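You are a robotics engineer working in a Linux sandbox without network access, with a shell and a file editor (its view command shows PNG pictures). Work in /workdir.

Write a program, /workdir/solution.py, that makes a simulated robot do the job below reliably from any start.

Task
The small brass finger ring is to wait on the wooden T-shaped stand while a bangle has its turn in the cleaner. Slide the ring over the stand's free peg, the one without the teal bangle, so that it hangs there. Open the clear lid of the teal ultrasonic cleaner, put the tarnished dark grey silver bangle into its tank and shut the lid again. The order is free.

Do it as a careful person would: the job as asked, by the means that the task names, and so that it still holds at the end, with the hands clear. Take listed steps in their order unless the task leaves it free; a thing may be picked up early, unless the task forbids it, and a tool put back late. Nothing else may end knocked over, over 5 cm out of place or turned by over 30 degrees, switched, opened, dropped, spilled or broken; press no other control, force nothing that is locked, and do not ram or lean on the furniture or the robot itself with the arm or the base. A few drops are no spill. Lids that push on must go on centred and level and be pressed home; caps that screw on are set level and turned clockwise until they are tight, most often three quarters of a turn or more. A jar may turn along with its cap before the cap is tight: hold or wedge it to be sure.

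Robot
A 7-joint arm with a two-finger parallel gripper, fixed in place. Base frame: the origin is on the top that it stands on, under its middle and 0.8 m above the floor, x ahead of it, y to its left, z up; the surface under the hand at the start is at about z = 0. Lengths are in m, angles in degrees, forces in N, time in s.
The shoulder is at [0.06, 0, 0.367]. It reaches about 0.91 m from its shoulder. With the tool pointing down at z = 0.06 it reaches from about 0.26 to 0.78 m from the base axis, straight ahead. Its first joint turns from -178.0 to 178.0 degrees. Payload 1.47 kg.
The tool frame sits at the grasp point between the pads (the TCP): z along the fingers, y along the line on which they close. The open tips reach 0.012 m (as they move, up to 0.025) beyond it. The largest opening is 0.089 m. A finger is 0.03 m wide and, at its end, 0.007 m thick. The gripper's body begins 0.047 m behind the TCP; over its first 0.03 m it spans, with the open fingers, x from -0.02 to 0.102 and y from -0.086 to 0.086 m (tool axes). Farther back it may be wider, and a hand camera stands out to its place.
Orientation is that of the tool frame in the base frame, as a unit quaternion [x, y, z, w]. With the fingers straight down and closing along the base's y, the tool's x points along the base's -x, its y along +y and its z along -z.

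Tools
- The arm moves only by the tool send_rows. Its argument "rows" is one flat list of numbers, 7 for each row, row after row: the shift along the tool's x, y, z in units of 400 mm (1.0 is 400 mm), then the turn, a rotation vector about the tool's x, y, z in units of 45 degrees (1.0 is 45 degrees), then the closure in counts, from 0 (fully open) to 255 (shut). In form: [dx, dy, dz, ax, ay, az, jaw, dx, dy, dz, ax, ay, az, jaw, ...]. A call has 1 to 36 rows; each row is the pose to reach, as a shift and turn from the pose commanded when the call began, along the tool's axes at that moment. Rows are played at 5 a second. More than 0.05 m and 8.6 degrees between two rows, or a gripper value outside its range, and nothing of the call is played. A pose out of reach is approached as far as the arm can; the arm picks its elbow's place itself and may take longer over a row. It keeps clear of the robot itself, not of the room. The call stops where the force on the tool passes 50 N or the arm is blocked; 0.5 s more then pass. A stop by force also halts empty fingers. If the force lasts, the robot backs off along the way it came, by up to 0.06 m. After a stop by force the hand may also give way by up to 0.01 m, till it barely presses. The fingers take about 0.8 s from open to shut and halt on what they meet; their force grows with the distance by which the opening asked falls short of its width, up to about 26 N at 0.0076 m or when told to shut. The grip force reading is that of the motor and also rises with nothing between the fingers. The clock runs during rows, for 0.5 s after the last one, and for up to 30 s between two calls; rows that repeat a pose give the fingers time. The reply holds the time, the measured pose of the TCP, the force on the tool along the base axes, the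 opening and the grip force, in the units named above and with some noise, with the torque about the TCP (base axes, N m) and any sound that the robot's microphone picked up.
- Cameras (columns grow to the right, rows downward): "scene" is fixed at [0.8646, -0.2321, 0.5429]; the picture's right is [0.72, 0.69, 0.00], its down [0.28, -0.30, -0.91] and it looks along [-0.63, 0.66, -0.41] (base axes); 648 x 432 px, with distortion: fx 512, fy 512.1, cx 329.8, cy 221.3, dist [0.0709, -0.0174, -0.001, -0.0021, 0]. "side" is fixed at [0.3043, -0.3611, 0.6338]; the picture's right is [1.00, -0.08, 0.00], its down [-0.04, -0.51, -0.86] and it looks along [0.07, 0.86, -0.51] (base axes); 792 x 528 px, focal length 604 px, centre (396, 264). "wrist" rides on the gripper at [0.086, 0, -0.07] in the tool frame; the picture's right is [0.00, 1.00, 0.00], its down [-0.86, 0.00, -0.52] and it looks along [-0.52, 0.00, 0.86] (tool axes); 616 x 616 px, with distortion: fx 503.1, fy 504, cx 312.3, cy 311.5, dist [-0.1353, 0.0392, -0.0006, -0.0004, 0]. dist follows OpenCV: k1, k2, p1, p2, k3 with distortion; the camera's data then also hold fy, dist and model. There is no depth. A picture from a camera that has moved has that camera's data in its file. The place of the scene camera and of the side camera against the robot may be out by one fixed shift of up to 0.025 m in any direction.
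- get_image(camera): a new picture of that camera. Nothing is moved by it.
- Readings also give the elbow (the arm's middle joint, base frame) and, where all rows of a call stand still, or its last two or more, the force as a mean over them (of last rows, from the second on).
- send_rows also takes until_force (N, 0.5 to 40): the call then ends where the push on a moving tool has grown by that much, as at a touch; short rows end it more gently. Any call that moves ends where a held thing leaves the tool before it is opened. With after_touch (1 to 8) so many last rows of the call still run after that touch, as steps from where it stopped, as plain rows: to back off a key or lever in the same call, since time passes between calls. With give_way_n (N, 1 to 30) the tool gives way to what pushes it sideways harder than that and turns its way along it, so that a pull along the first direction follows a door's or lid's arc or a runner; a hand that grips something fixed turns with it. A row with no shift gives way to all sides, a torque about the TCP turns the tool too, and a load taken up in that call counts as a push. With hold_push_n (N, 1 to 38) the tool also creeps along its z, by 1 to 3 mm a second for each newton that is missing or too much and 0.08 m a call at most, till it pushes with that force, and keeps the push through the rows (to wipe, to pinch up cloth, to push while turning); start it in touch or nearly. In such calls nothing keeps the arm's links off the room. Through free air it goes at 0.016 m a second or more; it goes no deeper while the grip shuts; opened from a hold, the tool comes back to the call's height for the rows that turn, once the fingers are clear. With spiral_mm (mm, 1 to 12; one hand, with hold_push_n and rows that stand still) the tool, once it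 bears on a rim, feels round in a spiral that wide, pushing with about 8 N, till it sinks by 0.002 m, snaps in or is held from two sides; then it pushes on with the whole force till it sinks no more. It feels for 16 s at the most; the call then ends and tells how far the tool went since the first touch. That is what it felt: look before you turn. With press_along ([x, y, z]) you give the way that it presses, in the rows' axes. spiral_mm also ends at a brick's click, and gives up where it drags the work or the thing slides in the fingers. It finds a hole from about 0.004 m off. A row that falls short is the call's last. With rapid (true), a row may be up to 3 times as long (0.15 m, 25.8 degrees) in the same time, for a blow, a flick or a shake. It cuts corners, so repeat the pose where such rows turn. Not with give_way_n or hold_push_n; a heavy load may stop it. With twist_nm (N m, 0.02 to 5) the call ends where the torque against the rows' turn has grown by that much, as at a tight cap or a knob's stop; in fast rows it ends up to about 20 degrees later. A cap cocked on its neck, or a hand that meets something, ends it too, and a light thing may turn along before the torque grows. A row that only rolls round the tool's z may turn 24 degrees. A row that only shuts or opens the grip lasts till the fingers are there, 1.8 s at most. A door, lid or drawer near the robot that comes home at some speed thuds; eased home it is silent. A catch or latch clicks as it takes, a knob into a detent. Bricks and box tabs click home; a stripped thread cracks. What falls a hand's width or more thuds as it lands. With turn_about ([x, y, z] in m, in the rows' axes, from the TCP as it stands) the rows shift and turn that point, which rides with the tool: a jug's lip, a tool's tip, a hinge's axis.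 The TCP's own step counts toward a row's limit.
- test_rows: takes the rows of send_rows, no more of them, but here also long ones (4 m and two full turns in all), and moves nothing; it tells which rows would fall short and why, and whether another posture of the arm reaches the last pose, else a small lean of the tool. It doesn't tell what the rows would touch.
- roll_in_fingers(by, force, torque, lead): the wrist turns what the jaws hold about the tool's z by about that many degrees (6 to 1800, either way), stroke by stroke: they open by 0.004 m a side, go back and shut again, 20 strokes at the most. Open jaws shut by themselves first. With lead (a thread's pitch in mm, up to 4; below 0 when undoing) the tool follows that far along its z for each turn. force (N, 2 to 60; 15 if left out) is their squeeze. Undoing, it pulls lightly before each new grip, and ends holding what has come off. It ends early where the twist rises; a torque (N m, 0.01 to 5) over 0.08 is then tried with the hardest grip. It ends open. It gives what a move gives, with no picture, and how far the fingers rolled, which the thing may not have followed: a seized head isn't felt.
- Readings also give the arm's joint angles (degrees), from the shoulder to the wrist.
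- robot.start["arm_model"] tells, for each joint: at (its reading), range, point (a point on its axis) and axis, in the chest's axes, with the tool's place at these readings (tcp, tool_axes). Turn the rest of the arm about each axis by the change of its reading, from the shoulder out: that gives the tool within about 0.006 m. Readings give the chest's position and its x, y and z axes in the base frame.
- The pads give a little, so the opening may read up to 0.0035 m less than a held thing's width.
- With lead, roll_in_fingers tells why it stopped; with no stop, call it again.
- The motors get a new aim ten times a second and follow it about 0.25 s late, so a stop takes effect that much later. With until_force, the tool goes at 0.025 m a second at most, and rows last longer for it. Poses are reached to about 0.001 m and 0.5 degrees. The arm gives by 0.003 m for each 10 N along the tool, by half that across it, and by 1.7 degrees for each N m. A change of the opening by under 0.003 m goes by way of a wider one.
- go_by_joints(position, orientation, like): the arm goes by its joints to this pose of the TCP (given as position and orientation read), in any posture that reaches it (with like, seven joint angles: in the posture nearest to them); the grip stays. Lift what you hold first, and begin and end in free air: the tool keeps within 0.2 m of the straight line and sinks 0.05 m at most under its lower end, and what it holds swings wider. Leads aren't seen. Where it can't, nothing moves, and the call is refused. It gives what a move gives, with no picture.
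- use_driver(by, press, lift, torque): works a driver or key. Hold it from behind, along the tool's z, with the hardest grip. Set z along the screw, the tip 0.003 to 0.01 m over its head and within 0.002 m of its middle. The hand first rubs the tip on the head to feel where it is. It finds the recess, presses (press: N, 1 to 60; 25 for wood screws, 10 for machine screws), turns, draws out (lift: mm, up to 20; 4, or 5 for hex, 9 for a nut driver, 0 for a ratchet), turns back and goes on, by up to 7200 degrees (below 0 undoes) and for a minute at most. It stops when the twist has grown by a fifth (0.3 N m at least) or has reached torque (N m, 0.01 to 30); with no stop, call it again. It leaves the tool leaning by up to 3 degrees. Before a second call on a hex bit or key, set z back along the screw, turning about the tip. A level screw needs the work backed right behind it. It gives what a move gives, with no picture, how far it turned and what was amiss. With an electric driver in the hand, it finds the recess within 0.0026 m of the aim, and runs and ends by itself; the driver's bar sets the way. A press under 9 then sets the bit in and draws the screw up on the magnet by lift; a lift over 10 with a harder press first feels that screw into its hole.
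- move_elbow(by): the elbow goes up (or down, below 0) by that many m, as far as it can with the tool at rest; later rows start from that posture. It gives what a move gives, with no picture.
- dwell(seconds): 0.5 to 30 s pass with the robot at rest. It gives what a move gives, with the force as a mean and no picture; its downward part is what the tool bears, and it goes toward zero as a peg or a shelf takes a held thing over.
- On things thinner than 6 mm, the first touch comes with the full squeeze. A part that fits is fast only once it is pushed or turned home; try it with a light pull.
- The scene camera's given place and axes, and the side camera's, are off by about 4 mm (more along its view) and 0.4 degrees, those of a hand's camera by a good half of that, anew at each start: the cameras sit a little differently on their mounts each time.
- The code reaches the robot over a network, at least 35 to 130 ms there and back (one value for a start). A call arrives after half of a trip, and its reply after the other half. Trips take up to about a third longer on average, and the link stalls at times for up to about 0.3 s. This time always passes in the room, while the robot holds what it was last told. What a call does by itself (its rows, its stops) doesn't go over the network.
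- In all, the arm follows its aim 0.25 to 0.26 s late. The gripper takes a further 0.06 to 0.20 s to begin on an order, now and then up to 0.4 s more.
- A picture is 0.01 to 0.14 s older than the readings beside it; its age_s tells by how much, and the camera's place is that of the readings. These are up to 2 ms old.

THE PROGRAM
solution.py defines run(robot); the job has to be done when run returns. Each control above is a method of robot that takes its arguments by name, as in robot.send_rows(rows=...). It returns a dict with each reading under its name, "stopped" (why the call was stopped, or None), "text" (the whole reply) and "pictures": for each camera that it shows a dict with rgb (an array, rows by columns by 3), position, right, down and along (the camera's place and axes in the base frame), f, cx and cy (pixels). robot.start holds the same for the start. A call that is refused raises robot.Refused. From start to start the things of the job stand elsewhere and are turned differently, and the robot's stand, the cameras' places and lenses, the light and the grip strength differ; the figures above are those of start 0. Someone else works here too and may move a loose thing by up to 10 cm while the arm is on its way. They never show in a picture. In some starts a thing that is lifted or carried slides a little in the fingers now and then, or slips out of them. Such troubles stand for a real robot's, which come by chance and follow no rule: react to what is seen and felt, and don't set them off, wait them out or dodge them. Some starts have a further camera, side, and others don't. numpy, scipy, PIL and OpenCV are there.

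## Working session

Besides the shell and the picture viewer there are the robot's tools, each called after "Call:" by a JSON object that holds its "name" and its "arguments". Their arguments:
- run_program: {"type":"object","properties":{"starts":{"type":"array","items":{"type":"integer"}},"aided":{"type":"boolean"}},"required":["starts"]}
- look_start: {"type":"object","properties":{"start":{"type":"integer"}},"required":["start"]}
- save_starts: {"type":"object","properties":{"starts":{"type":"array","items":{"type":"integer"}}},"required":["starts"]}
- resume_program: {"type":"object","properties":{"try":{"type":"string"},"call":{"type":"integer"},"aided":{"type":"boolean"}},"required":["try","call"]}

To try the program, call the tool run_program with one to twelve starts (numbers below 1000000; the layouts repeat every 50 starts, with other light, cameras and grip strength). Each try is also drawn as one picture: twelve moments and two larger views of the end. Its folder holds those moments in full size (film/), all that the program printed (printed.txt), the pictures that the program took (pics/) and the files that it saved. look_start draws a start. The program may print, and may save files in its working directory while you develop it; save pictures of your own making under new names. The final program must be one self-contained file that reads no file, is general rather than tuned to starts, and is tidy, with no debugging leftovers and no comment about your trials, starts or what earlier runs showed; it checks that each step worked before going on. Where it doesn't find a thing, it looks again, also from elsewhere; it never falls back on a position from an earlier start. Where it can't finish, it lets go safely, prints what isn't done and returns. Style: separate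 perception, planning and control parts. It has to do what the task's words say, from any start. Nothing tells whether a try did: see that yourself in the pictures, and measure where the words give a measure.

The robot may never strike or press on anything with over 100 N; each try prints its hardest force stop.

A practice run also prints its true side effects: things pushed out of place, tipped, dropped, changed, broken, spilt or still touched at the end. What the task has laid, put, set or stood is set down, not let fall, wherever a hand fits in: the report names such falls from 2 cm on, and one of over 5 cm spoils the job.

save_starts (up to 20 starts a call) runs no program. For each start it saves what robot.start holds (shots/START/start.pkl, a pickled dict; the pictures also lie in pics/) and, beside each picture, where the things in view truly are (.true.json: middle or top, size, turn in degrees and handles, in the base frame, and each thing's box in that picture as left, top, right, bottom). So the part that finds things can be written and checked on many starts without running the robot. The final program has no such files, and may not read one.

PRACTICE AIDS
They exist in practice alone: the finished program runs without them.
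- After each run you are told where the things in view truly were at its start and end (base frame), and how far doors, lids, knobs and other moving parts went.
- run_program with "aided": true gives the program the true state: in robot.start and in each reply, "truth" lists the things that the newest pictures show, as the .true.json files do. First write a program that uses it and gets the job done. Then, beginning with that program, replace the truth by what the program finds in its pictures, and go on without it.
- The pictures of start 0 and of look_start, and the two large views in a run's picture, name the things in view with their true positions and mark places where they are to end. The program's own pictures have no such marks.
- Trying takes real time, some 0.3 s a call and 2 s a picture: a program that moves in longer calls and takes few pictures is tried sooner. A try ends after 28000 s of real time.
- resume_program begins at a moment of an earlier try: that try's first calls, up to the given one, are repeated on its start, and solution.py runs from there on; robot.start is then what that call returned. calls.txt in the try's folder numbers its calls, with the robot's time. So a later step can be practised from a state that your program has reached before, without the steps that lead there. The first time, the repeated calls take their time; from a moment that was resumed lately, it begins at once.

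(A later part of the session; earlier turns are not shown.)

```bash
cd /workdir && cat src/2_perception.py | head -420
```

```text
# ---------------------------------------------------------------------------- perception

def camera_pose(picture):
    axes = np.c_[picture['right'], picture['down'], picture['along']]
    return rigid(picture['position'], Rotation.from_matrix(axes).as_matrix())


def sample(image, pixels):
    pixels = pixels.astype(np.float32)
    return cv2.remap(image, pixels[..., 0], pixels[..., 1], cv2.INTER_LINEAR, borderMode=cv2.BORDER_REPLICATE)


def disc(size):
    return cv2.getStructuringElement(cv2.MORPH_ELLIPSE, (size, size))


def ramp(values, low, high):
    return np.clip((values - low) / (high - low), 0, 1)


class View:
    """A white-balanced picture of the hand camera, with the poses of camera and tool."""

    def __init__(self, picture, tool, mount, gap):
        self.tool, self.pose, self.gap = tool, tool @ mount, gap
        self.focal = np.array([picture['f'], picture.get('fy', picture['f'])])
        self.centre = np.array([picture['cx'], picture['cy']])
        self.distortion = picture.get('dist', np.zeros(5))
        self.rgb = picture['rgb']
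        pale = self.rgb[::4, ::4].reshape(-1, 3) + 1.0
        pale = pale[pale.max(1) <= max(250, np.percentile(pale.max(1), 50))]
        pale = pale[pale.min(1) >= np.percentile(pale.min(1), 65)]
        self.white = np.median(pale, 0).astype(np.float32)
        self.clear = self._beside_hand()
        self.tones = {}

    def _beside_hand(self):
        mask = np.zeros(self.rgb.shape[:2], np.uint8)
        mask[4:-4, 4:-4] = 1
        for box in hand_boxes(self.gap)[:8]:
            pixels = self.project(apply(self.tool, lattice(box, 0.02)))
            cv2.fillConvexPoly(mask, cv2.convexHull(np.clip(pixels, -3000, 3000).astype(np.int32)), 0)
        return cv2.erode(mask, disc(7))

    def project(self, points):
        x, y = np.moveaxis(pinhole(apply(inverse(self.pose), points)), -1, 0)
        k1, k2, p1, p2, k3 = self.distortion
        square = np.minimum(x * x + y * y, 1.5)
        gain = 1 + square * (k1 + square * (k2 + square * k3))
        return np.stack([x * gain + 2 * p1 * x * y + p2 * (square + 2 * x * x),
                         y * gain + 2 * p2 * x * y + p1 * (square + 2 * y * y)], -1) * self.focal + self.centre

    def shows(self, pixels, mask=1):
        """Which pixels lie in the picture, beside the hand and in a mask."""
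        columns, rows = np.moveaxis(np.clip(pixels, 0, np.array(self.clear.shape[::-1]) - 1).astype(int), -1, 0)
        return (self.clear * mask)[rows, columns] > 0

    def tone(self, name):
        """The picture in one tone, on a scale where the table's brightness is about 1."""
        if name not in self.tones:
            self.tones[name] = self._in_tone(name)
        return self.tones[name]

    def _in_tone(self, name):
        red, green, blue = cv2.split(cv2.GaussianBlur(self.rgb / self.white, (0, 0), 0.8))
        light = (red + green + blue) / 3
        total = 3 * light + 0.15
        return {
            'light': lambda: light,
            'dark': lambda: -light,
            'any': lambda: np.log(np.dstack([red, green, blue]) + 0.05),
            'shade': lambda: np.log(light + 0.05),
            'tint': lambda: 10 * (red - blue) / total,
            'warm': lambda: red - blue,
            'red': lambda: red - (green + blue) / 2,
            'yellowness': lambda: (green - blue) / total,
            'ruddiness': lambda: (red - green) / total,
            'colour': lambda: (np.max([red, green, blue], 0) - np.min([red, green, blue], 0)) / total,
            'teal': lambda: ramp((np.minimum(green, blue) - red) / total, 0.015, 0.045),
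            'wood': lambda: ramp((red - blue) / total, 0.06, 0.13) * ramp(red, 0.4, 0.6),
        }[name]()

    def bare(self):
        """Where the picture shows nothing but table: smooth, colourless and not dark."""
        light = self.tone('light')
        rough = cv2.morphologyEx(np.log(light + 0.1), cv2.MORPH_GRADIENT, disc(5)) > 0.25
        return (~rough & (self.tone('colour') < 0.045) & (light > 0.2)).astype(np.uint8)

    def read(self, tone, points):
        """The tone at a 2D array of points in space, and which of them are in sight."""
        pixels = self.project(points)
        return sample(self.tone(tone), pixels), self.shows(pixels)


def find_edges(view, shape, pose, reach, contrast, tone):
    """Pairs a shape's outline with the nearby edges in a picture.

    Gives the outline's points, their edges' pixels and normals, and the outline's number of
    points in sight.
    """
    points, beyond = shape.outline(inverse(pose) @ view.pose)
    pixels = view.project(apply(pose, points))
    normals = unit(view.project(apply(pose, beyond)) - pixels)
    seen = view.shows(pixels)
    points, pixels, normals = points[seen], pixels[seen], normals[seen]
    if not seen.any():
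        return points, pixels, normals, 0
    steps = np.arange(-reach - 1, reach + 1.1, 0.5)
    profile = sample(view.tone(tone or shape.tone), pixels[:, None] + normals[:, None] * steps[:, None])
    fall = profile[:, :-2] - profile[:, 2:]
    if tone == 'any':
        fall = abs(fall).mean(-1)
    peak, height = fall.argmax(1), fall.max(1)
    weight = np.maximum(fall - 0.5 * height[:, None], 0) * (abs(np.arange(fall.shape[1]) - peak[:, None]) <= 4)
    offset = weight @ steps[1:-1] / (weight.sum(1) + 1e-9)
    found = (height > contrast) & (peak > 0) & (peak < fall.shape[1] - 1)
    return points[found], (pixels + normals * offset[:, None])[found], normals[found], len(points)


Fit = collections.namedtuple('Fit', 'pose support count')


def fit_pose(views, shapes, guess, slack, reaches=(10, 6, 4, 3), contrast=0.015, tone=None):
    """Moves shapes from a guessed pose onto their edges in the views.

    slack holds the likely errors of the guess along and about its axes, in mm and degrees.
    The fit's support is the share of the count of outline points in sight that lie on edges.
    """
    scale = np.r_[np.array(slack[:3]) / 1000, np.radians(slack[3:])]
    state = np.zeros(6)
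    for reach in reaches:
        pairs = [(view, *find_edges(view, shape, guess @ twist(state * scale), reach, contrast, tone))
                 for view in views for shape in shapes]

        def misses(trial):
            pose = guess @ twist(trial * scale)
            return np.concatenate([((view.project(apply(pose, points)) - pixels) * normals).sum(1)
                                   for view, points, pixels, normals, _ in pairs])

        slope = (np.array([misses(state + 0.01 * axis) for axis in np.eye(6)]) - misses(state)).T / 0.01
        for _ in range(6):
            miss = misses(state)
            weighted = slope.T * 0.2 / (1 + (miss / max(0.8, reach / 4)) ** 2)
            state = state - np.linalg.solve(weighted @ slope + np.eye(6), weighted @ miss + state)
    count = sum(pair[-1] for pair in pairs)
    return Fit(guess @ twist(state * scale), np.sum(abs(misses(state)) < 1.5) / max(count, 1), count)


def calibrate_mount(views, mount):
    """Corrects the camera's place on the hand by where the open fingers show."""
    for view in views:
        view.clear = np.zeros_like(view.clear)
        view.clear[4:int(0.95 * len(view.clear)), 4:-4] = 1
        view.pose = np.eye(4)
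    shape = fingers(views[0].gap)
    seen_from_camera = Solid(shape.tone, *[apply(inverse(mount), part) for part in shape.parts])
    fit = fit_pose(views, [seen_from_camera], np.eye(4), (3, 3, 3, 0.15, 0.15, 0.15), (30, 15, 6, 3, 3))
    return mount @ inverse(fit.pose), fit.support


def plane_grid(plane, half, cell):
    """A square array of points in the xy plane of a pose."""
    ticks = np.arange(-half, half + cell / 2, cell)
    x, y = np.meshgrid(ticks, ticks)
    return apply(plane, np.stack([x, y, 0 * x], -1)).astype(np.float32)


def match_pattern(views, pattern, cell=0.004, size=320):
    """The upright pose at which a pattern fits the views best, and its score.

    A pattern has layers, each with a tone, a height and weighted groups of points.
    """
    centre = np.mean([view.pose[:2, 3] for view in views], 0)
    spectra = []
    for tone, height, _ in pattern:
        grid = plane_grid(shift(*centre, height), cell * (size - 1) / 2, cell)
        values, seen = map(np.array, zip(*[view.read(tone, grid) for view in views]))
        spectra.append(np.fft.rfft2((values * seen).sum(0) / np.maximum(seen.sum(0), 1)))
    best = None, -np.inf
    for yaw in range(0, 360, 5):
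        product = 0
        for spectrum, (_, _, groups) in zip(spectra, pattern):
            kernel = np.zeros((size, size), np.float32)
            for points, weight in groups:
                columns, rows = -np.round(apply(turn('z', yaw), points)[:, :2] / cell).astype(int).T
                np.add.at(kernel, (rows, columns), weight / len(points))
            product = product + spectrum * np.fft.rfft2(kernel)
        score = np.fft.irfft2(product)
        if score.max() > best[1]:
            best = shift(*grid.reshape(-1, 3)[score.argmax(), :2]) @ turn('z', yaw), score.max()
    return best


def refit_cleaner(views, guess):
    return fit_pose(views, CLEANER + [TAB], guess, (5, 5, 0.3, 0.01, 0.01, 4))


def find_cleaner(views):
    guess, score = match_pattern(views, CLEANER_PATTERN)
    fits = [refit_cleaner(views, guess @ turn('z', yaw)) for yaw in (0, 180)]
    fit = max(fits, key=lambda fit: fit.support)
    print('cleaner', round(score, 2), [float(round(f.support, 2)) for f in fits], fit.count)  # DEV
    return fit.pose if score > 0.5 and fit.support > 0.55 else None


def refit_stand(views, guess):
    return fit_pose(views, STAND, guess, (6, 6, 2, 1, 1, 4), (14, 10, 6, 4, 3))


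def find_stand(views):
    guess, score = match_pattern(views, STAND_PATTERN)
    fit = refit_stand(views, guess)
    print('stand', round(score, 2), round(fit.support, 2), fit.count)  # DEV
    return fit.pose if score > 0.5 and fit.support > 0.55 else None


def loops(view, hoop, plane, half, tones=('shade', 'tint'), stretches=(np.eye(3),), cell=0.001):
    """The strongest thin loops that show in a plane, each as its strength and its points.

    A loop is the hoop's circle under one of the stretches.
    """
    def moved(image, offset):
        return np.roll(image, -np.round(offset[1::-1] / cell).astype(int), (0, 1))

    grid, spokes = plane_grid(plane, half, cell), circle(16)
    outlines = [spokes @ stretch * hoop.radius for stretch in stretches]
    strength, choice = np.zeros(grid.shape[:2], np.float32), np.zeros(grid.shape[:2], int)
    for tone in tones:
        image, seen = view.read(tone, grid)
        thin = cv2.morphologyEx(image, cv2.MORPH_CLOSE, disc(9)) - cv2.morphologyEx(image, cv2.MORPH_OPEN, disc(9))
        thin = cv2.GaussianBlur(thin * seen, (0, 0), 1.0)
        ridges = [thin - np.maximum(moved(thin, 0.007 * spoke), moved(thin, -0.007 * spoke)) for spoke in spokes]
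        for index, outline in enumerate(outlines):
            score = np.sort(np.dstack([moved(ridge, offset) for ridge, offset in zip(ridges, outline)]))[..., 3:8].mean(-1)
            choice[score > strength] = index
            strength = np.maximum(strength, score)
    peaks = (strength > 0.1) & (strength == cv2.dilate(strength, disc(15)))
    found = [(score, centre + outlines[index] @ plane[:3, :3].T)
             for score, centre, index in zip(strength[peaks], grid[peaks], choice[peaks])]
    return sorted(found, key=lambda loop: -loop[0])[:8]


def colour_mismatch(view, hoop, pose):
    """How far the colour at a pose is from the hoop's; below 1 is a match."""
    core = apply(pose, circle(96) * hoop.radius)[None]
    (yellow, seen), (ruddy, _) = view.read('yellowness', core), view.read('ruddiness', core)
    colour = np.array([yellow[seen].mean(), ruddy[seen].mean()]) if seen.any() else np.ones(2)
    view.last_colour = colour  # DEV
    return np.linalg.norm((colour - hoop.colour) / hoop.colour_slack)


def find_hoops(view, hoop, plane, half):
    """Poses of what looks like the hoop lying in a plane, the best colour match first."""
    found = []
    for strength, points in loops(view, hoop, plane, half):
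        guess = rigid(points.mean(0), plane[:3, :3])
        reach = round(0.003 * view.focal[0] / separation(view.pose, guess)[0])
        fit = fit_pose([view], [hoop], guess, (3, 3, 0.1, 0.1, 0.1, 0.01), (reach, reach // 2 + 1, 3), 0.04)
        mismatch = colour_mismatch(view, hoop, fit.pose)
        if mismatch < 1.1 or hoop is BANGLE or strength > 0.25: print('   ', hoop.name, np.round(fit.pose[:3, 3], 4), 'strength %.2f support %.2f' % (strength, fit.support), fit.count, view.last_colour.round(3), 'mismatch %.2f' % mismatch)  # DEV
        if fit.support > 0.45 and mismatch < 1:
            found.append((mismatch, fit.pose))
    return [pose for _, pose in sorted(found, key=lambda entry: entry[0])]


def hoops_on_table(view, hoop, centre, half):
    return find_hoops(view, hoop, shift(centre[0], centre[1], hoop.wire), half)


def hoops_lying(view, hoop, centre, world):
    """Poses of what looks like the hoop lying near a point: on the table, the tank's floor or the stand's foot."""
    found = [pose for pose in hoops_on_table(view, hoop, centre, 0.2) if world.distance(pose[:3, 3]) > 0]
    for frame, half in ((world.cleaner @ shift(z=TANK_FLOOR), [0.066, 0.043]), (world.stand @ shift(z=0.015), [0.074, 0.042])):
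        if np.linalg.norm(frame[:2, 3] - centre[:2]) < 0.2:
            found += [pose for pose in find_hoops(view, hoop, frame @ shift(z=hoop.wire), 0.09)
                      if (abs(inverse(frame) @ pose)[:2, 3] < half).all()]
    return sorted(found, key=lambda pose: colour_mismatch(view, hoop, pose))


def ellipse_stretches(hoop):
    """The stretches of a hoop's circle that raising and tilting it can bring about."""
    step = 0.003 / hoop.radius
    stretches = []
    for scale, squash in itertools.product(np.arange(1, 1.55, 0.8 * step), np.arange(0, 0.7, step)):
        count = int(1 + 2.5 * squash / step)
        stretches += [scale * (np.eye(3) - squash * np.outer(axis, axis)) for axis in circle(2 * count)[:count]]
    return stretches


def hoops_in_space(views, hoop, centre):
    """Rough poses of hoops that may lie raised or tilted, from the ellipses that they make in two views."""
    eyes = np.array([view.pose[:3, 3] for view in views])
    table, stretches = shift(centre[0], centre[1]), ellipse_stretches(hoop)
    for pair in itertools.product(*[loops(view, hoop, table, 0.15, ['tint'], stretches) for view in views]):
        rays = np.array([points.mean(0) for _, points in pair]) - eyes
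        lengths = np.linalg.lstsq(rays.T * [1, -1], eyes[1] - eyes[0], rcond=None)[0]
        nearest = eyes + rays * lengths[:, None]
        if np.linalg.norm(nearest[0] - nearest[1]) < 0.004:
            yield shift(*nearest.mean(0))
            for view, (_, points) in zip(views, pair):
                flat = pinhole(apply(inverse(view.pose), points))
                for tilt in cv2.solvePnPGeneric(circle(16) * hoop.radius, flat, np.eye(3), None, flags=cv2.SOLVEPNP_IPPE)[1]:
                    yield rigid(nearest.mean(0), view.pose[:3, :3] @ cv2.Rodrigues(np.nan_to_num(tilt))[0])


def place_of(views, hoop, centre, world):
    """The hoop's pose, with its axis upwards, from two views, or None."""
    first, second = [hoops_lying(view, hoop, centre, world) for view in views]
    for one, other in itertools.product(first, second):
        if separation(one, other)[0] < 0.0025:
            return one
    fits = [fit_pose(views, [hoop], guess, (3, 3, 3, 10, 10, 0.01), (6, 4, 3, 3), 0.04)
            for guess in hoops_in_space(views, hoop, centre)]
    for pose, support, count in sorted(fits, key=lambda fit: -fit.support):
        if support > 0.4: print('    loose', hoop.name, fmt(pose), 'support %.2f' % support, count, 'mismatch %.2f' % colour_mismatch(views[0], hoop, pose))  # DEV
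        if support > 0.55 and count > 120 and -0.003 < pose[2, 3] < 0.12 and colour_mismatch(views[0], hoop, pose) < 1:
            sunk = hoop.wire - apply(pose, circle(16) * hoop.radius)[:, 2].min()
            return shift(z=max(0, sunk)) @ (pose if pose[2, 2] > 0 else pose @ DOWN)
    return next(iter(second + first), None)


def held_pose(view, hoop, expected):
    """The pose of a held hoop in the tool frame, or None."""
    guess = view.tool @ expected
    fits = [fit_pose([view], [hoop], guess @ shift(x), (3, 0.5, 3, 8, 8, 0.01), (8, 6, 4, 3, 3), 0.04, 'any')
            for x in np.arange(-0.012, 0.0121, 0.003)]
    fit = max(fits, key=lambda fit: fit.support - 15 * separation(fit.pose, guess)[0])
    print('    held', hoop.name, fmt(inverse(view.tool) @ fit.pose), 'support %.2f' % fit.support, fit.count, 'gap', view.gap)  # DEV
    return inverse(view.tool) @ fit.pose if fit.support > 0.4 else None


def lid_is_shut(view, cleaner):
    """Whether the lid's white tab shows where it lies when the lid is shut."""
    fit = fit_pose([view], [TAB], cleaner, (1, 1, 1, 0.01, 0.01, 0.1), (5, 3), contrast=0.06)
    strip = lattice([-0.026, 0.026, -0.074, -0.061, 0.097, 0.097], 0.001)
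    light = view.read('light', apply(fit.pose, strip)[None])[0][0]
    contrast = np.percentile(light[abs(strip[:, 0]) < 0.016], 5) / np.median(light[abs(strip[:, 0]) > 0.021])
    print('    tab', fmt(inverse(cleaner) @ fit.pose), 'support %.2f' % fit.support, fit.count, 'contrast %.2f' % contrast)  # DEV
    return fit.support > 0.4 and contrast > 1.15 and separation(fit.pose, cleaner)[0] < 0.0025


def bangle_in_tank(view, cleaner):
    floor = cleaner @ shift(z=TANK_FLOOR + BANGLE.wire)
    found = loops(view, BANGLE, floor, 0.08)
    print('    tank', [(float(round(s, 2)), (1000 * (p.mean(0) - floor[:3, 3])).round()) for s, p in found])  # DEV
    return any(strength > 0.15 and np.linalg.norm(points.mean(0) - floor[:3, 3]) < 0.045 for strength, points in found)


def ring_on_peg(view, stand, peg):
    """Whether the ring shows hanging somewhere along a peg."""
    height = PEG[0, 2] + 0.003 + RING.wire - RING.radius
    fits = [fit_pose([view], [RING], stand @ shift(peg, y, height) @ turn('x', 90), (1, 0.5, 2, 8, 15, 0.01), (4, 3), 0.04, 'any')
            for y in np.arange(PEG[1, 1], PEG[0, 1], 0.003)]
    fit = max(fits, key=lambda fit: fit.support)
    print('    hanging', fmt(inverse(stand) @ fit.pose), 'support %.2f' % fit.support, fit.count)  # DEV
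    return fit.support > 0.48


def free_peg(views, stand):
    """The x, in the stand's frame, of the peg without the teal bangle."""
    def teal_hoop(view, x):
        centres = lattice([x - 0.004, x + 0.004, -0.028, 0.012, 0.183, 0.191], 0.002)[:, None]
        spokes = circle(32)[:, [0, 2, 1]]
        on, off = [np.multiply(*view.read('teal', apply(stand, centres + spokes * radius))) for radius in (0.032, 0.022)]
        return (on - off).mean(1).max()

    left, right = [max(teal_hoop(view, x) for view in views) for x in (-PEG_X, PEG_X)]
    print('    teal %.2f %.2f' % (left, right))  # DEV
    if abs(left - right) < 0.2:
        raise Trouble('cannot tell which peg is free')
    return -PEG_X if left < right else PEG_X


class FreeSpace:
    """Space is known to be empty where some view shows bare table, or the hoop at its place, behind it."""

    def __init__(self, views, hoop=None, place=None):
        self.views, self.bare = views, []
        for view in views:
            bare = view.bare.copy()
            if hoop is not None:
                own = view.project(apply(place, circle(32) * (hoop.width / 2 + 0.004)))
                cv2.fillConvexPoly(bare, own.astype(np.int32), 1)
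            self.bare.append(cv2.erode(bare, disc(9)))

    def doubts(self, points):
        """Which of the points are not known to be empty."""
        doubtful = np.ones(points.shape[:-1], bool)
        for view, bare in zip(self.views, self.bare):
            doubtful[doubtful] = ~view.shows(view.project(points[doubtful]), bare)
        return doubtful
```

```bash
cd /workdir && cat src/3_planning.py src/4_control.py
```

```text
# ------------------------------------------------------------------------------ planning

TRAVEL_HEIGHT = 0.14
CARRY_HEIGHT = 0.035
SQUEEZE = 0.004
DEEP_HOLD = 0.014
OVER_RIM = 0.107
THREADING = [(-0.046, 0.2215), (-0.0375, 0.218), (-0.0292, 0.213), (-0.014, 0.212), (-0.014, 0.2095)]  # y and z on the stand


class Kinematics:
    """The arm's joint chain. Postures are seven joint angles in degrees."""

    EASY = np.array([0, 20, 0, 110, 0, 50, 0.])
    STIFFNESS = np.array([0, 0.2, 2, 0.2, 0.3, 0.05, 0.05])
    MARGINS = np.array([[30, 20, 30, 45, 30, 100, 30], [30, 20, 30, 10, 30, 20, 30]])

    def __init__(self, start):
        model = start['arm_model']
        chest = rigid(start['chest position'], np.transpose(start['chest axes']))
        self.known = np.array(model['at'])
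        self.low, self.high = np.transpose(model['range'])
        self.points = apply(chest, model['point'])
        self.axes = unit(np.array(model['axis']) @ chest[:3, :3].T)
        self.tool = chest @ rigid(model['tcp'], np.transpose(model['tool_axes']))
        self.shoulder, elbow, wrist = self.points[[0, 3, 5]]
        sideways, self.hand_length = np.split(apply(inverse(self.tool), wrist), [2])
        self.span = sum(map(np.linalg.norm, (elbow - self.shoulder, wrist - elbow, sideways)))

    def chain(self, posture):
        """The joints' points and axes and the tool's pose."""
        moved, points, axes = np.eye(4), [], []
        for point, axis, angle in zip(self.points, self.axes, np.radians(posture - self.known)):
            points.append(apply(moved, point))
            axes.append(moved[:3, :3] @ axis)
            rotation = cv2.Rodrigues(axis * angle)[0]
            moved = moved @ rigid(point - rotation @ point, rotation)
        return np.array(points), np.array(axes), moved @ self.tool

    def _crowding(self, posture):
        return posture - np.clip(posture, self.low + self.MARGINS[0], self.high - self.MARGINS[1])

    def strain(self, posture):
        """How awkward a posture is: far from the easy one or near the joints' limits."""
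        return (self.STIFFNESS @ (posture - self.EASY) ** 2 + 20 * np.sum(self._crowding(posture) ** 2)) / 1e4

    def refine(self, pose, posture):
        """The least strained posture near the given one that reaches the pose, or None."""
        for _ in range(40):
            points, axes, tool = self.chain(posture)
            error = np.r_[pose[:3, 3] - tool[:3, 3], 0.3 * cv2.Rodrigues(pose[:3, :3] @ tool[:3, :3].T)[0].ravel()]
            jacobian = np.c_[np.cross(axes, tool[:3, 3] - points), 0.3 * axes].T * np.radians(1)
            crowding = self._crowding(posture)
            pull = self.STIFFNESS * (posture - self.EASY) + 20 * crowding
            give = self.STIFFNESS + 20 * (crowding != 0) + 0.5
            weight = 1e9
            step = np.linalg.solve(weight * jacobian.T @ jacobian + np.diag(give), weight * jacobian.T @ error - pull)
            posture = np.clip(posture + step / max(1, abs(step).max() / 20), self.low + 1, self.high - 1)
            if abs(step).max() < 0.5:
                break
        return posture if np.linalg.norm(error) < 0.003 else None

    def follow(self, poses, posture):
        """The postures that lead on from one through some poses, or None."""
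        postures = []
        for pose in poses:
            posture = None if posture is None else self.refine(pose, posture)
            postures.append(posture)
        return None if posture is None else postures

    def solve(self, pose):
        """The least strained posture that reaches the pose, or None."""
        if np.linalg.norm(pose[:3, 3] + pose[:3, 2] * self.hand_length - self.shoulder) > self.span - 0.006:
            return None
        bearing = heading(pose[:3, 3] - self.shoulder)
        found = []
        for forearm in (0, -70, 70):
            seed = self.EASY + [bearing, 0, 0, 0, forearm, 0, 0]
            roll = inverse(self.chain(seed)[2]) @ pose
            seed[6] = np.clip(heading([roll[0, 0] + roll[1, 1], roll[1, 0] - roll[0, 1]]), -160, 160)
            found.append(self.refine(pose, seed))
        return min((posture for posture in found if posture is not None), key=self.strain, default=None)


class World:
    """What is known of the bench."""

    def __init__(self):
        self.cleaner = self.stand = self.free_peg = None
        self.lid = 0.0
        self.sightings = {RING: [], BANGLE: []}

    def distance(self, points):
        """Signed distance of points from the known obstacles."""
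        if self.cleaner is None:
            return np.ones(points.shape[:-1])
        return np.min([cleaner_distance(apply(inverse(self.cleaner), points)),
                       lid_distance(apply(inverse(self.cleaner @ lid_turn(self.lid)), points)),
                       stand_distance(apply(inverse(self.stand), points), self.free_peg)], 0)


# hold: the hoop's pose in the tool frame; yaw: the tool's turn about the hoop's axis;
# square: whether the hoop is held level, across its middle.
Grasp = collections.namedtuple('Grasp', 'hold yaw lean opening width square')


def tool_at(place, grasp):
    """The tool's pose for a grasp on a hoop that lies at a place."""
    return place @ turn('z', grasp.yaw) @ DOWN @ inverse(grasp.hold)


def grasps_on(hoop):
    """All grasps worth trying: across the hoop or on the bangle's wire, upright or leaning."""
    styles = [(0, hoop.width + (0.0085 if hoop is RING else 0.012), hoop.width)]
    if hoop is BANGLE:
        styles += [(side * hoop.radius, 0.018, 2 * hoop.wire) for side in (-1, 1)]
    for offset, opening, width in styles:
        tips = shift(z=fingertip(width))
        holds = [(0, tips @ shift(x)) for x in (0, 0.006, -0.006, 0.011, -0.011)]
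        holds += [(side * lean, tips @ shift(-0.015 * side) @ turn('y', -side * lean) @ shift(0.0008 * side))
                  for lean in (8, 15, 22, 30, 40, 50) for side in (1, -1)]
        for (lean, hold), yaw in itertools.product(holds, range(0, 360, 15)):
            yield Grasp(hold @ shift(0, offset, -hoop.wire), yaw, lean, opening, width, offset == 0 and lean == 0)


def lowest(pose, gap):
    """The height of the hand's lowest point."""
    return apply(pose, hand_points(gap))[:, 2].min()


def at_height(pose, gap, height):
    """The pose moved up or down until the hand's lowest point is at a height."""
    return shift(z=height - lowest(pose, gap)) @ pose


def drawn_back(pose, gap, height):
    """The pose drawn back along the tool, by 3 cm at least, until the hand's lowest point is at a height."""
    return pose @ shift(z=min(-0.03, (height - lowest(pose, gap)) / pose[2, 2]))


def lid_turn(angle):
    return HINGE @ turn('x', -angle) @ inverse(HINGE)


class LidSwing:
    """Poses in which the fingers cage the lid's tab, in line with the lid."""

    OPENING, CAGE = 0.024, 0.012

    def __init__(self, cleaner, roll, lean):
        self.hinge, self.roll, self.lean = cleaner @ HINGE, roll, lean

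    def at(self, angle, back=0.0):
        """The pose at a lid angle, drawn back from the tab by a distance."""
        lean = np.interp(angle, [20, 90], [0, self.lean])
        radius = np.interp(angle, [8, 24], [0.129, 0.118]) + 0.016 * abs(np.sin(np.radians(lean))) + back
        dip = np.interp(angle, [0, 30], [10, 0])
        return (self.hinge @ turn('x', -angle) @ shift(y=-radius) @ turn('x', -dip) @ turn('z', -lean)
                @ turn('x', -90) @ turn('z', self.roll) @ shift(z=-0.025))

    def clear_of(self, angle):
        """A pose in free air before the tab."""
        pose = self.at(angle, 0.06)
        return at_height(pose, self.OPENING, max(TRAVEL_HEIGHT, lowest(pose, self.OPENING)))

    def arc(self, start, end):
        return [self.at(angle) for angle in np.linspace(start, end, int(abs(end - start) / 2) + 2)]

    def angle_of(self, tool):
        _, y, z = apply(inverse(self.hinge) @ tool, [0, 0, 0.025])
        return heading([-y, z])


def at_stand(stand, x, y, z, roll=90):
    """A pose that faces the stand, pitched down so as to suit both a peg's shaft and its raised end."""
    return stand @ shift(x, y, z) @ turn('x', -110) @ turn('z', roll)


def at_cleaner(cleaner, x, y, z):
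    """A pose that points down, with the camera away from the open lid."""
    return cleaner @ shift(x, y, z) @ turn('z', -90) @ DOWN


def cheapest_way(toll, start, end):
    """The cells of the cheapest way between two cells of a map of tolls."""
    toll = np.pad(toll[1:-1, 1:-1], 1, constant_values=np.inf)
    steps = [step for step in itertools.product((-1, 0, 1), repeat=2) if any(step)]
    cost = np.full(toll.shape, np.inf)
    cost[end] = 0
    for _ in range(2 * len(toll)):
        cost = np.min([cost] + [np.roll(cost, step, (0, 1)) + toll * np.hypot(*step) for step in steps], 0)
    way = [start]
    while way[-1] != end:
        row, column = way[-1]
        down, right = min(steps, key=lambda step: cost[row + step[0], column + step[1]] + toll[row, column] * np.hypot(*step))
        way.append((row + down, column + right))
    return way


class Planner:
    """Chooses viewpoints, grasps and routes that the arm reaches and that keep clear."""

    CLUTTER_HEIGHT = 0.1

    def __init__(self, kinematics, world, mount):
        self.kinematics, self.world, self.mount = kinematics, world, mount

    def room(self, points):
        return self.world.distance(points).min()

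    def forearm_room(self, posture):
        joints = self.kinematics.chain(posture)[0]
        forearm = np.linspace(joints[3], joints[5], 8)[2:]
        return min(self.room(forearm), forearm[:, 2].min() - self.CLUTTER_HEIGHT) - 0.05

    def travel_room(self, posture, gap):
        """The room round hand and forearm, with everything low on the bench counted as taken."""
        hand = apply(self.kinematics.chain(posture)[2], hand_points(gap))
        column = box_distance(hand - self.kinematics.shoulder, [-0.07, 0.07, -0.07, 0.07, -1, 0.07]).min()
        return min(self.room(hand), hand[:, 2].min() - self.CLUTTER_HEIGHT, column, self.forearm_room(posture))

    def route(self, start, end, gap):
        """The postures to go through, by the joints, from one posture to another."""
        def tucked(posture):
            bearing = heading(self.kinematics.chain(posture)[2][:3, 3] - self.kinematics.shoulder)
            return np.array([bearing, -30, 0, 140, 0, 35, posture[6]])

        def raised(height, *postures):
            higher = [self.kinematics.refine(shift(z=height) @ self.kinematics.chain(posture)[2], posture) for posture in postures]
            return [posture for posture in higher if posture is not None]

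        def divided(path, step):
            return [posture for a, b in zip(path, path[1:])
                    for posture in np.linspace(a, b, int(abs(b - a).max() / step) + 2)[1:]]

        needed = min(0.025, self.travel_room(start, gap) - 0.003, self.travel_room(end, gap) - 0.003)
        for vias in ([], raised(0.05, (start + end) / 2), raised(0.12, (start + end) / 2), raised(0.1, start, end),
                     [tucked(start)], [tucked(end)], [tucked(start), tucked(end)],
                     [*raised(0.1, start), tucked(start), tucked(end), *raised(0.1, end)]):
            if all(self.travel_room(posture, gap) >= needed for posture in divided([start, *vias, end], 5)):
                return divided([start, *vias, end], 60)
        return None

    def is_straight(self, start, end, posture, gap):
        """Whether the hand can go from one pose to another in a straight line."""
        poses = [blend(start, end, share) for share in np.linspace(0, 1, 9)[1:]]
        hand = np.vstack([apply(pose, hand_points(gap)) for pose in poses])
        print('    straight', self.room(hand))  # DEV
        return self.room(hand) > 0.006 and self.kinematics.follow(poses, posture) is not None

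    def ranked(self, choices, posture, gap):
        """Of (pose, penalty) pairs, the clear and reachable (pose, posture) pairs, best first."""
        rated = []
        for pose, penalty in sorted(choices, key=lambda choice: choice[1]):
            goal = self.kinematics.solve(pose) if len(rated) < 12 else None
            if goal is not None and self.travel_room(goal, gap) > 0.02:
                rated.append((penalty + self.kinematics.strain(goal) + abs(goal - posture).max() / 2000, pose, goal))
        return [entry[1:] for entry in sorted(rated, key=lambda entry: entry[0])]

    def camera_on(self, target, distance, yaw, pitch):
        """The tool's pose from which the camera sees a target, pitched from straight down towards yaw."""
        camera = shift(*target) @ turn('z', yaw) @ turn('y', -pitch) @ DOWN @ turn('z', 90) @ shift(z=-distance)
        return camera @ inverse(self.mount)

    def survey_poses(self, tool):
        """High views all over the arm's reach, those nearest to the tool first."""
        own = heading(tool[:3, 3] - self.kinematics.shoulder)
        for bearing in sorted(range(-75, 76, 30), key=lambda bearing: abs(bearing - np.clip(own, -30, 30) - 1)):
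            target = apply(shift(*self.kinematics.shoulder[:2]) @ turn('z', bearing), [0.5, 0, 0])
            yield self.camera_on(target, 0.53, bearing, 9)

    def viewpoints(self, target, distance, direction, unlike=None):
        """Poses that show a target, with penalties for straying from a direction and for a blocked sight.

        Those that see it from much the same side as the view given as unlike are left out.
        """
        bearing = heading(np.subtract(target, self.kinematics.shoulder))
        for yaw, pitch, extra in itertools.product(bearing + np.arange(-135, 136, 45), (-35, -18, 0, 18, 35), (0, 0.08)):
            pose = self.camera_on(target, distance + extra, yaw, pitch)
            camera = pose @ self.mount
            if unlike is None or -camera[:3, 2] @ unit(unlike.pose[:3, 3] - target) < np.cos(np.radians(22)):
                blocked = self.room(np.linspace(target, camera[:3, 3], 30)[3:]) < 0.008
                yield pose, np.linalg.norm(camera[:3, 2] + unit(direction)) + 3 * extra + blocked

    def grasp(self, hoop, place, goal, space, failed):
        """The grasp that is least likely to disturb anything and needs little turning towards a goal pose."""
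        rated = []
        for grasp in grasps_on(hoop):
            pose = tool_at(place, grasp)
            cost = 50 * abs(grasp.hold[0, 3]) if grasp.square else 1.5 + abs(grasp.lean) / 20
            cost += abs(wrap(heading(pose[:, 0]) - heading(goal[:, 0]))) / 400
            cost += sum(grasp.width == other.width and abs(wrap(2 * (grasp.yaw - other.yaw))) < 50
                        for spot, other in failed if separation(spot, place)[0] < 0.005)
            if pose[2, 2] < -0.5 and lowest(pose, grasp.opening) > -0.003:
                rated.append((cost, grasp, pose))
        best, least = None, np.inf
        for cost, grasp, pose in sorted(rated, key=lambda entry: entry[0]):
            hand = apply(pose, hand_points(grasp.opening))
            cost += space.doubts(hand[hand[:, 2] < self.CLUTTER_HEIGHT]).sum() / 30 if cost < least else 0
            if cost < least:
                way_in = [hand + 0.006 * place[:3, 2]] + [hand - back * pose[:3, 2] for back in (0.02, 0.05, 0.09)]
                room = self.room(np.vstack(way_in))
                postures = room > 0.004 and self.descent(pose, grasp.opening)
                cost += max(map(self.kinematics.strain, postures)) + 30 * max(0, 0.02 - room) if postures else np.inf
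            if cost < least:
                best, least = grasp, cost
        if best is None:
            raise Trouble(f'the {hoop.name} lies where the hand cannot take it')
        print('    grasp', best[1:], 'cost %.2f' % least)  # DEV
        return best

    def descent(self, pose, gap):
        """The postures at the bottom and top of a descent along the tool to a pose, or None."""
        postures = self.kinematics.follow([pose, drawn_back(pose, gap, TRAVEL_HEIGHT)], self.kinematics.solve(pose))
        if postures and self.forearm_room(postures[0]) > 0 and self.travel_room(postures[1], gap) > 0.012:
            return postures
        return None

    def handy_spot(self, hoop, grasp, near, space):
        """The tool's pose for laying a held hoop on a bare place nearby that the arm reaches with ease."""
        patch = np.vstack([circle(32) * radius for radius in np.arange(0.005, hoop.width / 2 + 0.035, 0.006)])
        rated = []
        for step in lattice([-0.3, 0.3, -0.3, 0.3, 0, 0], 0.02):
            spot = shift(*(near[:2, 3] + step[:2]), hoop.wire)
            radius = np.linalg.norm(spot[:2, 3] - self.kinematics.shoulder[:2])
            cost = 20 * space.doubts(apply(spot, patch)).mean() + np.linalg.norm(step)
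            cost += 10 * max(0, abs(radius - 0.48) - 0.15) + 30 * max(0, 0.08 - self.room(spot[None, :3, 3]))
            rated.append((cost, spot))
        for _, spot in sorted(rated, key=lambda entry: entry[0])[:60]:
            pose = tool_at(spot, grasp._replace(yaw=heading(near[:, 1]) + 90))
            if self.room(apply(pose, hand_points(grasp.opening))) > 0.015 and self.descent(pose, grasp.opening):
                return pose
        raise Trouble(f'there is no place to lay the {hoop.name} down')

    def low_path(self, start, posture, end, hoop, grasp, space):
        """Poses that carry a hoop just above the table to beneath an end pose, and the doubt along them, or None."""
        end = at_height(end, grasp.width, CARRY_HEIGHT)
        load = np.r_[hand_points(grasp.width), apply(grasp.hold, circle(24) * hoop.width / 2)]
        outline = np.vstack([apply(pose, load) - pose[:3, 3] * [1, 1, 0] for pose in (start, blend(start, end, 0.5), end)])
        cell, half = 0.01, 0.45
        grid = plane_grid(shift(*(start + end)[:2, 3] / 2), half, cell)
        toll = 1.0 + 100 * (abs(np.linalg.norm((grid - self.kinematics.shoulder)[..., :2], axis=-1) - 0.48) > 0.26)
        for height in (CARRY_HEIGHT, 0.06, 0.085):
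            footprint = np.zeros((41, 41))
            columns, rows = np.clip(outline[abs(outline[:, 2] - height) < 0.0125, :2] / cell + 20.5, 0, 40).astype(int).T
            footprint[rows, columns] = 1
            layer = grid + [0, 0, height]
            taken = 0.1 * space.doubts(layer) + 5.0 * (self.world.distance(layer) < 0.008)
            toll += cv2.filter2D(taken, -1, cv2.dilate(footprint, disc(3)))
        ends = [tuple(np.round((pose[:2, 3] - grid[0, 0, :2]) / cell).astype(int)[::-1]) for pose in (start, end)]
        spots = [grid[index][:2] for index in cheapest_way(toll, *ends)[3:-2:3]] + [end[:2, 3]]
        for turning in ((0.15, 0.85), (0, 0.5), (0.5, 1)):
            path = [blend(start, end, share) for share in ramp(np.linspace(0, 1, len(spots) + 1)[1:], *turning)]
            path = [at_height(shift(*spot - pose[:2, 3]) @ pose, grasp.width, CARRY_HEIGHT) for spot, pose in zip(spots, path)]
            poses = [blend(a, b, share) for a, b in zip([start] + path, path) for share in (0.33, 0.67, 1)]
            swept = np.vstack([apply(pose, load) for pose in poses])
            print('      low', turning, len(spots), 'room %.3f' % self.room(swept), 'doubt', space.doubts(swept[swept[:, 2] < self.CLUTTER_HEIGHT]).sum())  # DEV
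            if self.room(swept) > min(0.006, self.room(apply(start, load)) - 0.001) and self.kinematics.follow(path, posture):
                return path, space.doubts(swept[swept[:, 2] < self.CLUTTER_HEIGHT]).sum()
        return None

    def lid_swing(self):
        """The way of holding the tab that is easiest on the arm over the lid's whole travel."""
        rated = []
        for roll in (0, 180):
            for lean in (0, 15, -15, 25, -25):
                swing = LidSwing(self.world.cleaner, roll, lean)
                poses = [swing.at(angle) for angle in np.linspace(0, LID_OPEN, 8)] + [swing.clear_of(max(LID_OPEN + 1, self.world.lid))]
                postures = self.kinematics.follow(poses, self.kinematics.solve(poses[0]))
                if postures and self.ranked([(poses[-1], 0)], postures[-1], swing.OPENING):
                    hand = np.vstack([apply(inverse(self.world.stand) @ pose, hand_points(swing.OPENING)) for pose in poses])
                    room = stand_distance(hand, self.world.free_peg).min()
                    strain = np.mean([self.kinematics.strain(posture) for posture in postures])
                    if room > 0.01:
                        rated.append((strain + abs(lean) / 1000 + 10 * max(0, 0.04 - room), swing))
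        if not rated:
            raise Trouble('the arm cannot follow the lid')
        print('    swings', [(s.roll, s.lean, float(round(c, 3))) for c, s in rated])  # DEV
        return min(rated, key=lambda entry: entry[0])[1]


# ------------------------------------------------------------------------------- control

class Arm:
    """Moves the tool and the fingers and keeps the latest readings."""

    ROW_UNITS = np.r_[[0.4] * 3, [np.radians(45)] * 3]

    def __init__(self, robot):
        self.robot = robot
        self.opening = WIDE_OPEN
        self._read(robot.start)
        self.aim = self.pose
        self.trail = []

    def _read(self, reply):
        self.pose = rigid(reply['position'], Rotation.from_quat(reply['orientation']).as_matrix())
        self.posture = np.array(reply['joint angles'])
        self.gap, self.squeeze = reply['finger_gap'], reply['grip_force']
        return reply['stopped']

    @property
    def span(self):
        """The gap between the fingers, rounded for planning."""
        return round(self.gap, 3)

    def _path(self, poses, step):
        path = [self.aim]
        for pose in poses:
            last = path[-1]
            distance, angle = separation(last, pose)
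            count = int(max(distance / step, angle / 6)) + 1
            path += [blend(last, pose, k / count) for k in range(1, count + 1)]
        return path[1:]

    def _play(self, path, **options):
        closure = 255 * (1 - self.opening / WIDE_OPEN)
        for first in range(0, len(path), 36):
            part = path[first:first + 36]
            rows = [np.r_[untwist(inverse(self.aim) @ pose) / self.ROW_UNITS, closure] for pose in part]
            stopped = self._read(self.robot.send_rows(rows=np.ravel(rows).tolist(), **options))
            self.aim = self.pose if stopped else part[-1]
            if stopped:
                return stopped
        return None

    def move(self, *poses, step=0.02, **options):
        """Goes through poses in straight lines, by a step in each row."""
        path = self._path(poses, step)
        stopped = self._play(path + path[-1:] * 2, **options)
        distance, angle = separation(self.pose, poses[-1])
        if stopped or distance > 0.01 or angle > 4:
            self.aim = self.pose
            raise Trouble(stopped or 'the arm fell short of its aim')

    def trim(self, pose, tolerance=0.001):
        """Corrects for the arm's sag until the tool stands at a pose."""
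        for _ in range(4):
            print('      trim', (1000 * (self.pose - pose)[:3, 3]).round(1), round(separation(self.pose, pose)[1], 2))  # DEV
            if separation(self.pose, pose)[0] < tolerance:
                break
            self.aim = self.pose
            self.move(pose, step=0.002)

    def feel(self, *poses, force, step=0.004):
        """Goes slowly through poses until the tool touches something; tells whether it did."""
        return bool(self._play(self._path(poses, step), until_force=force))

    def mark(self):
        """Notes the present pose as part of the way back out of a tight place."""
        self.trail.append(self.aim)

    def back_out(self):
        while self.trail:
            self.move(self.trail[-1], step=np.clip(separation(self.aim, self.trail[-1])[0] / 5, 0.003, 0.02))
            self.trail.pop()

    def grip(self, opening):
        self.opening = opening
        self._play([self.aim] * 3)

    def swing(self, pose, posture):
        """Goes to a pose by the joints."""
        stopped = self._read(self.robot.go_by_joints(
            position=pose[:3, 3].tolist(), orientation=Rotation.from_matrix(pose[:3, :3]).as_quat().tolist(),
            like=posture.tolist()))
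        self.aim = self.pose if stopped else pose
        if stopped:
            raise Trouble(stopped)

    def picture(self):
        self._read(self.robot.dwell(seconds=0.5))
        return self.robot.get_image(camera='wrist')['pictures']['wrist']
```

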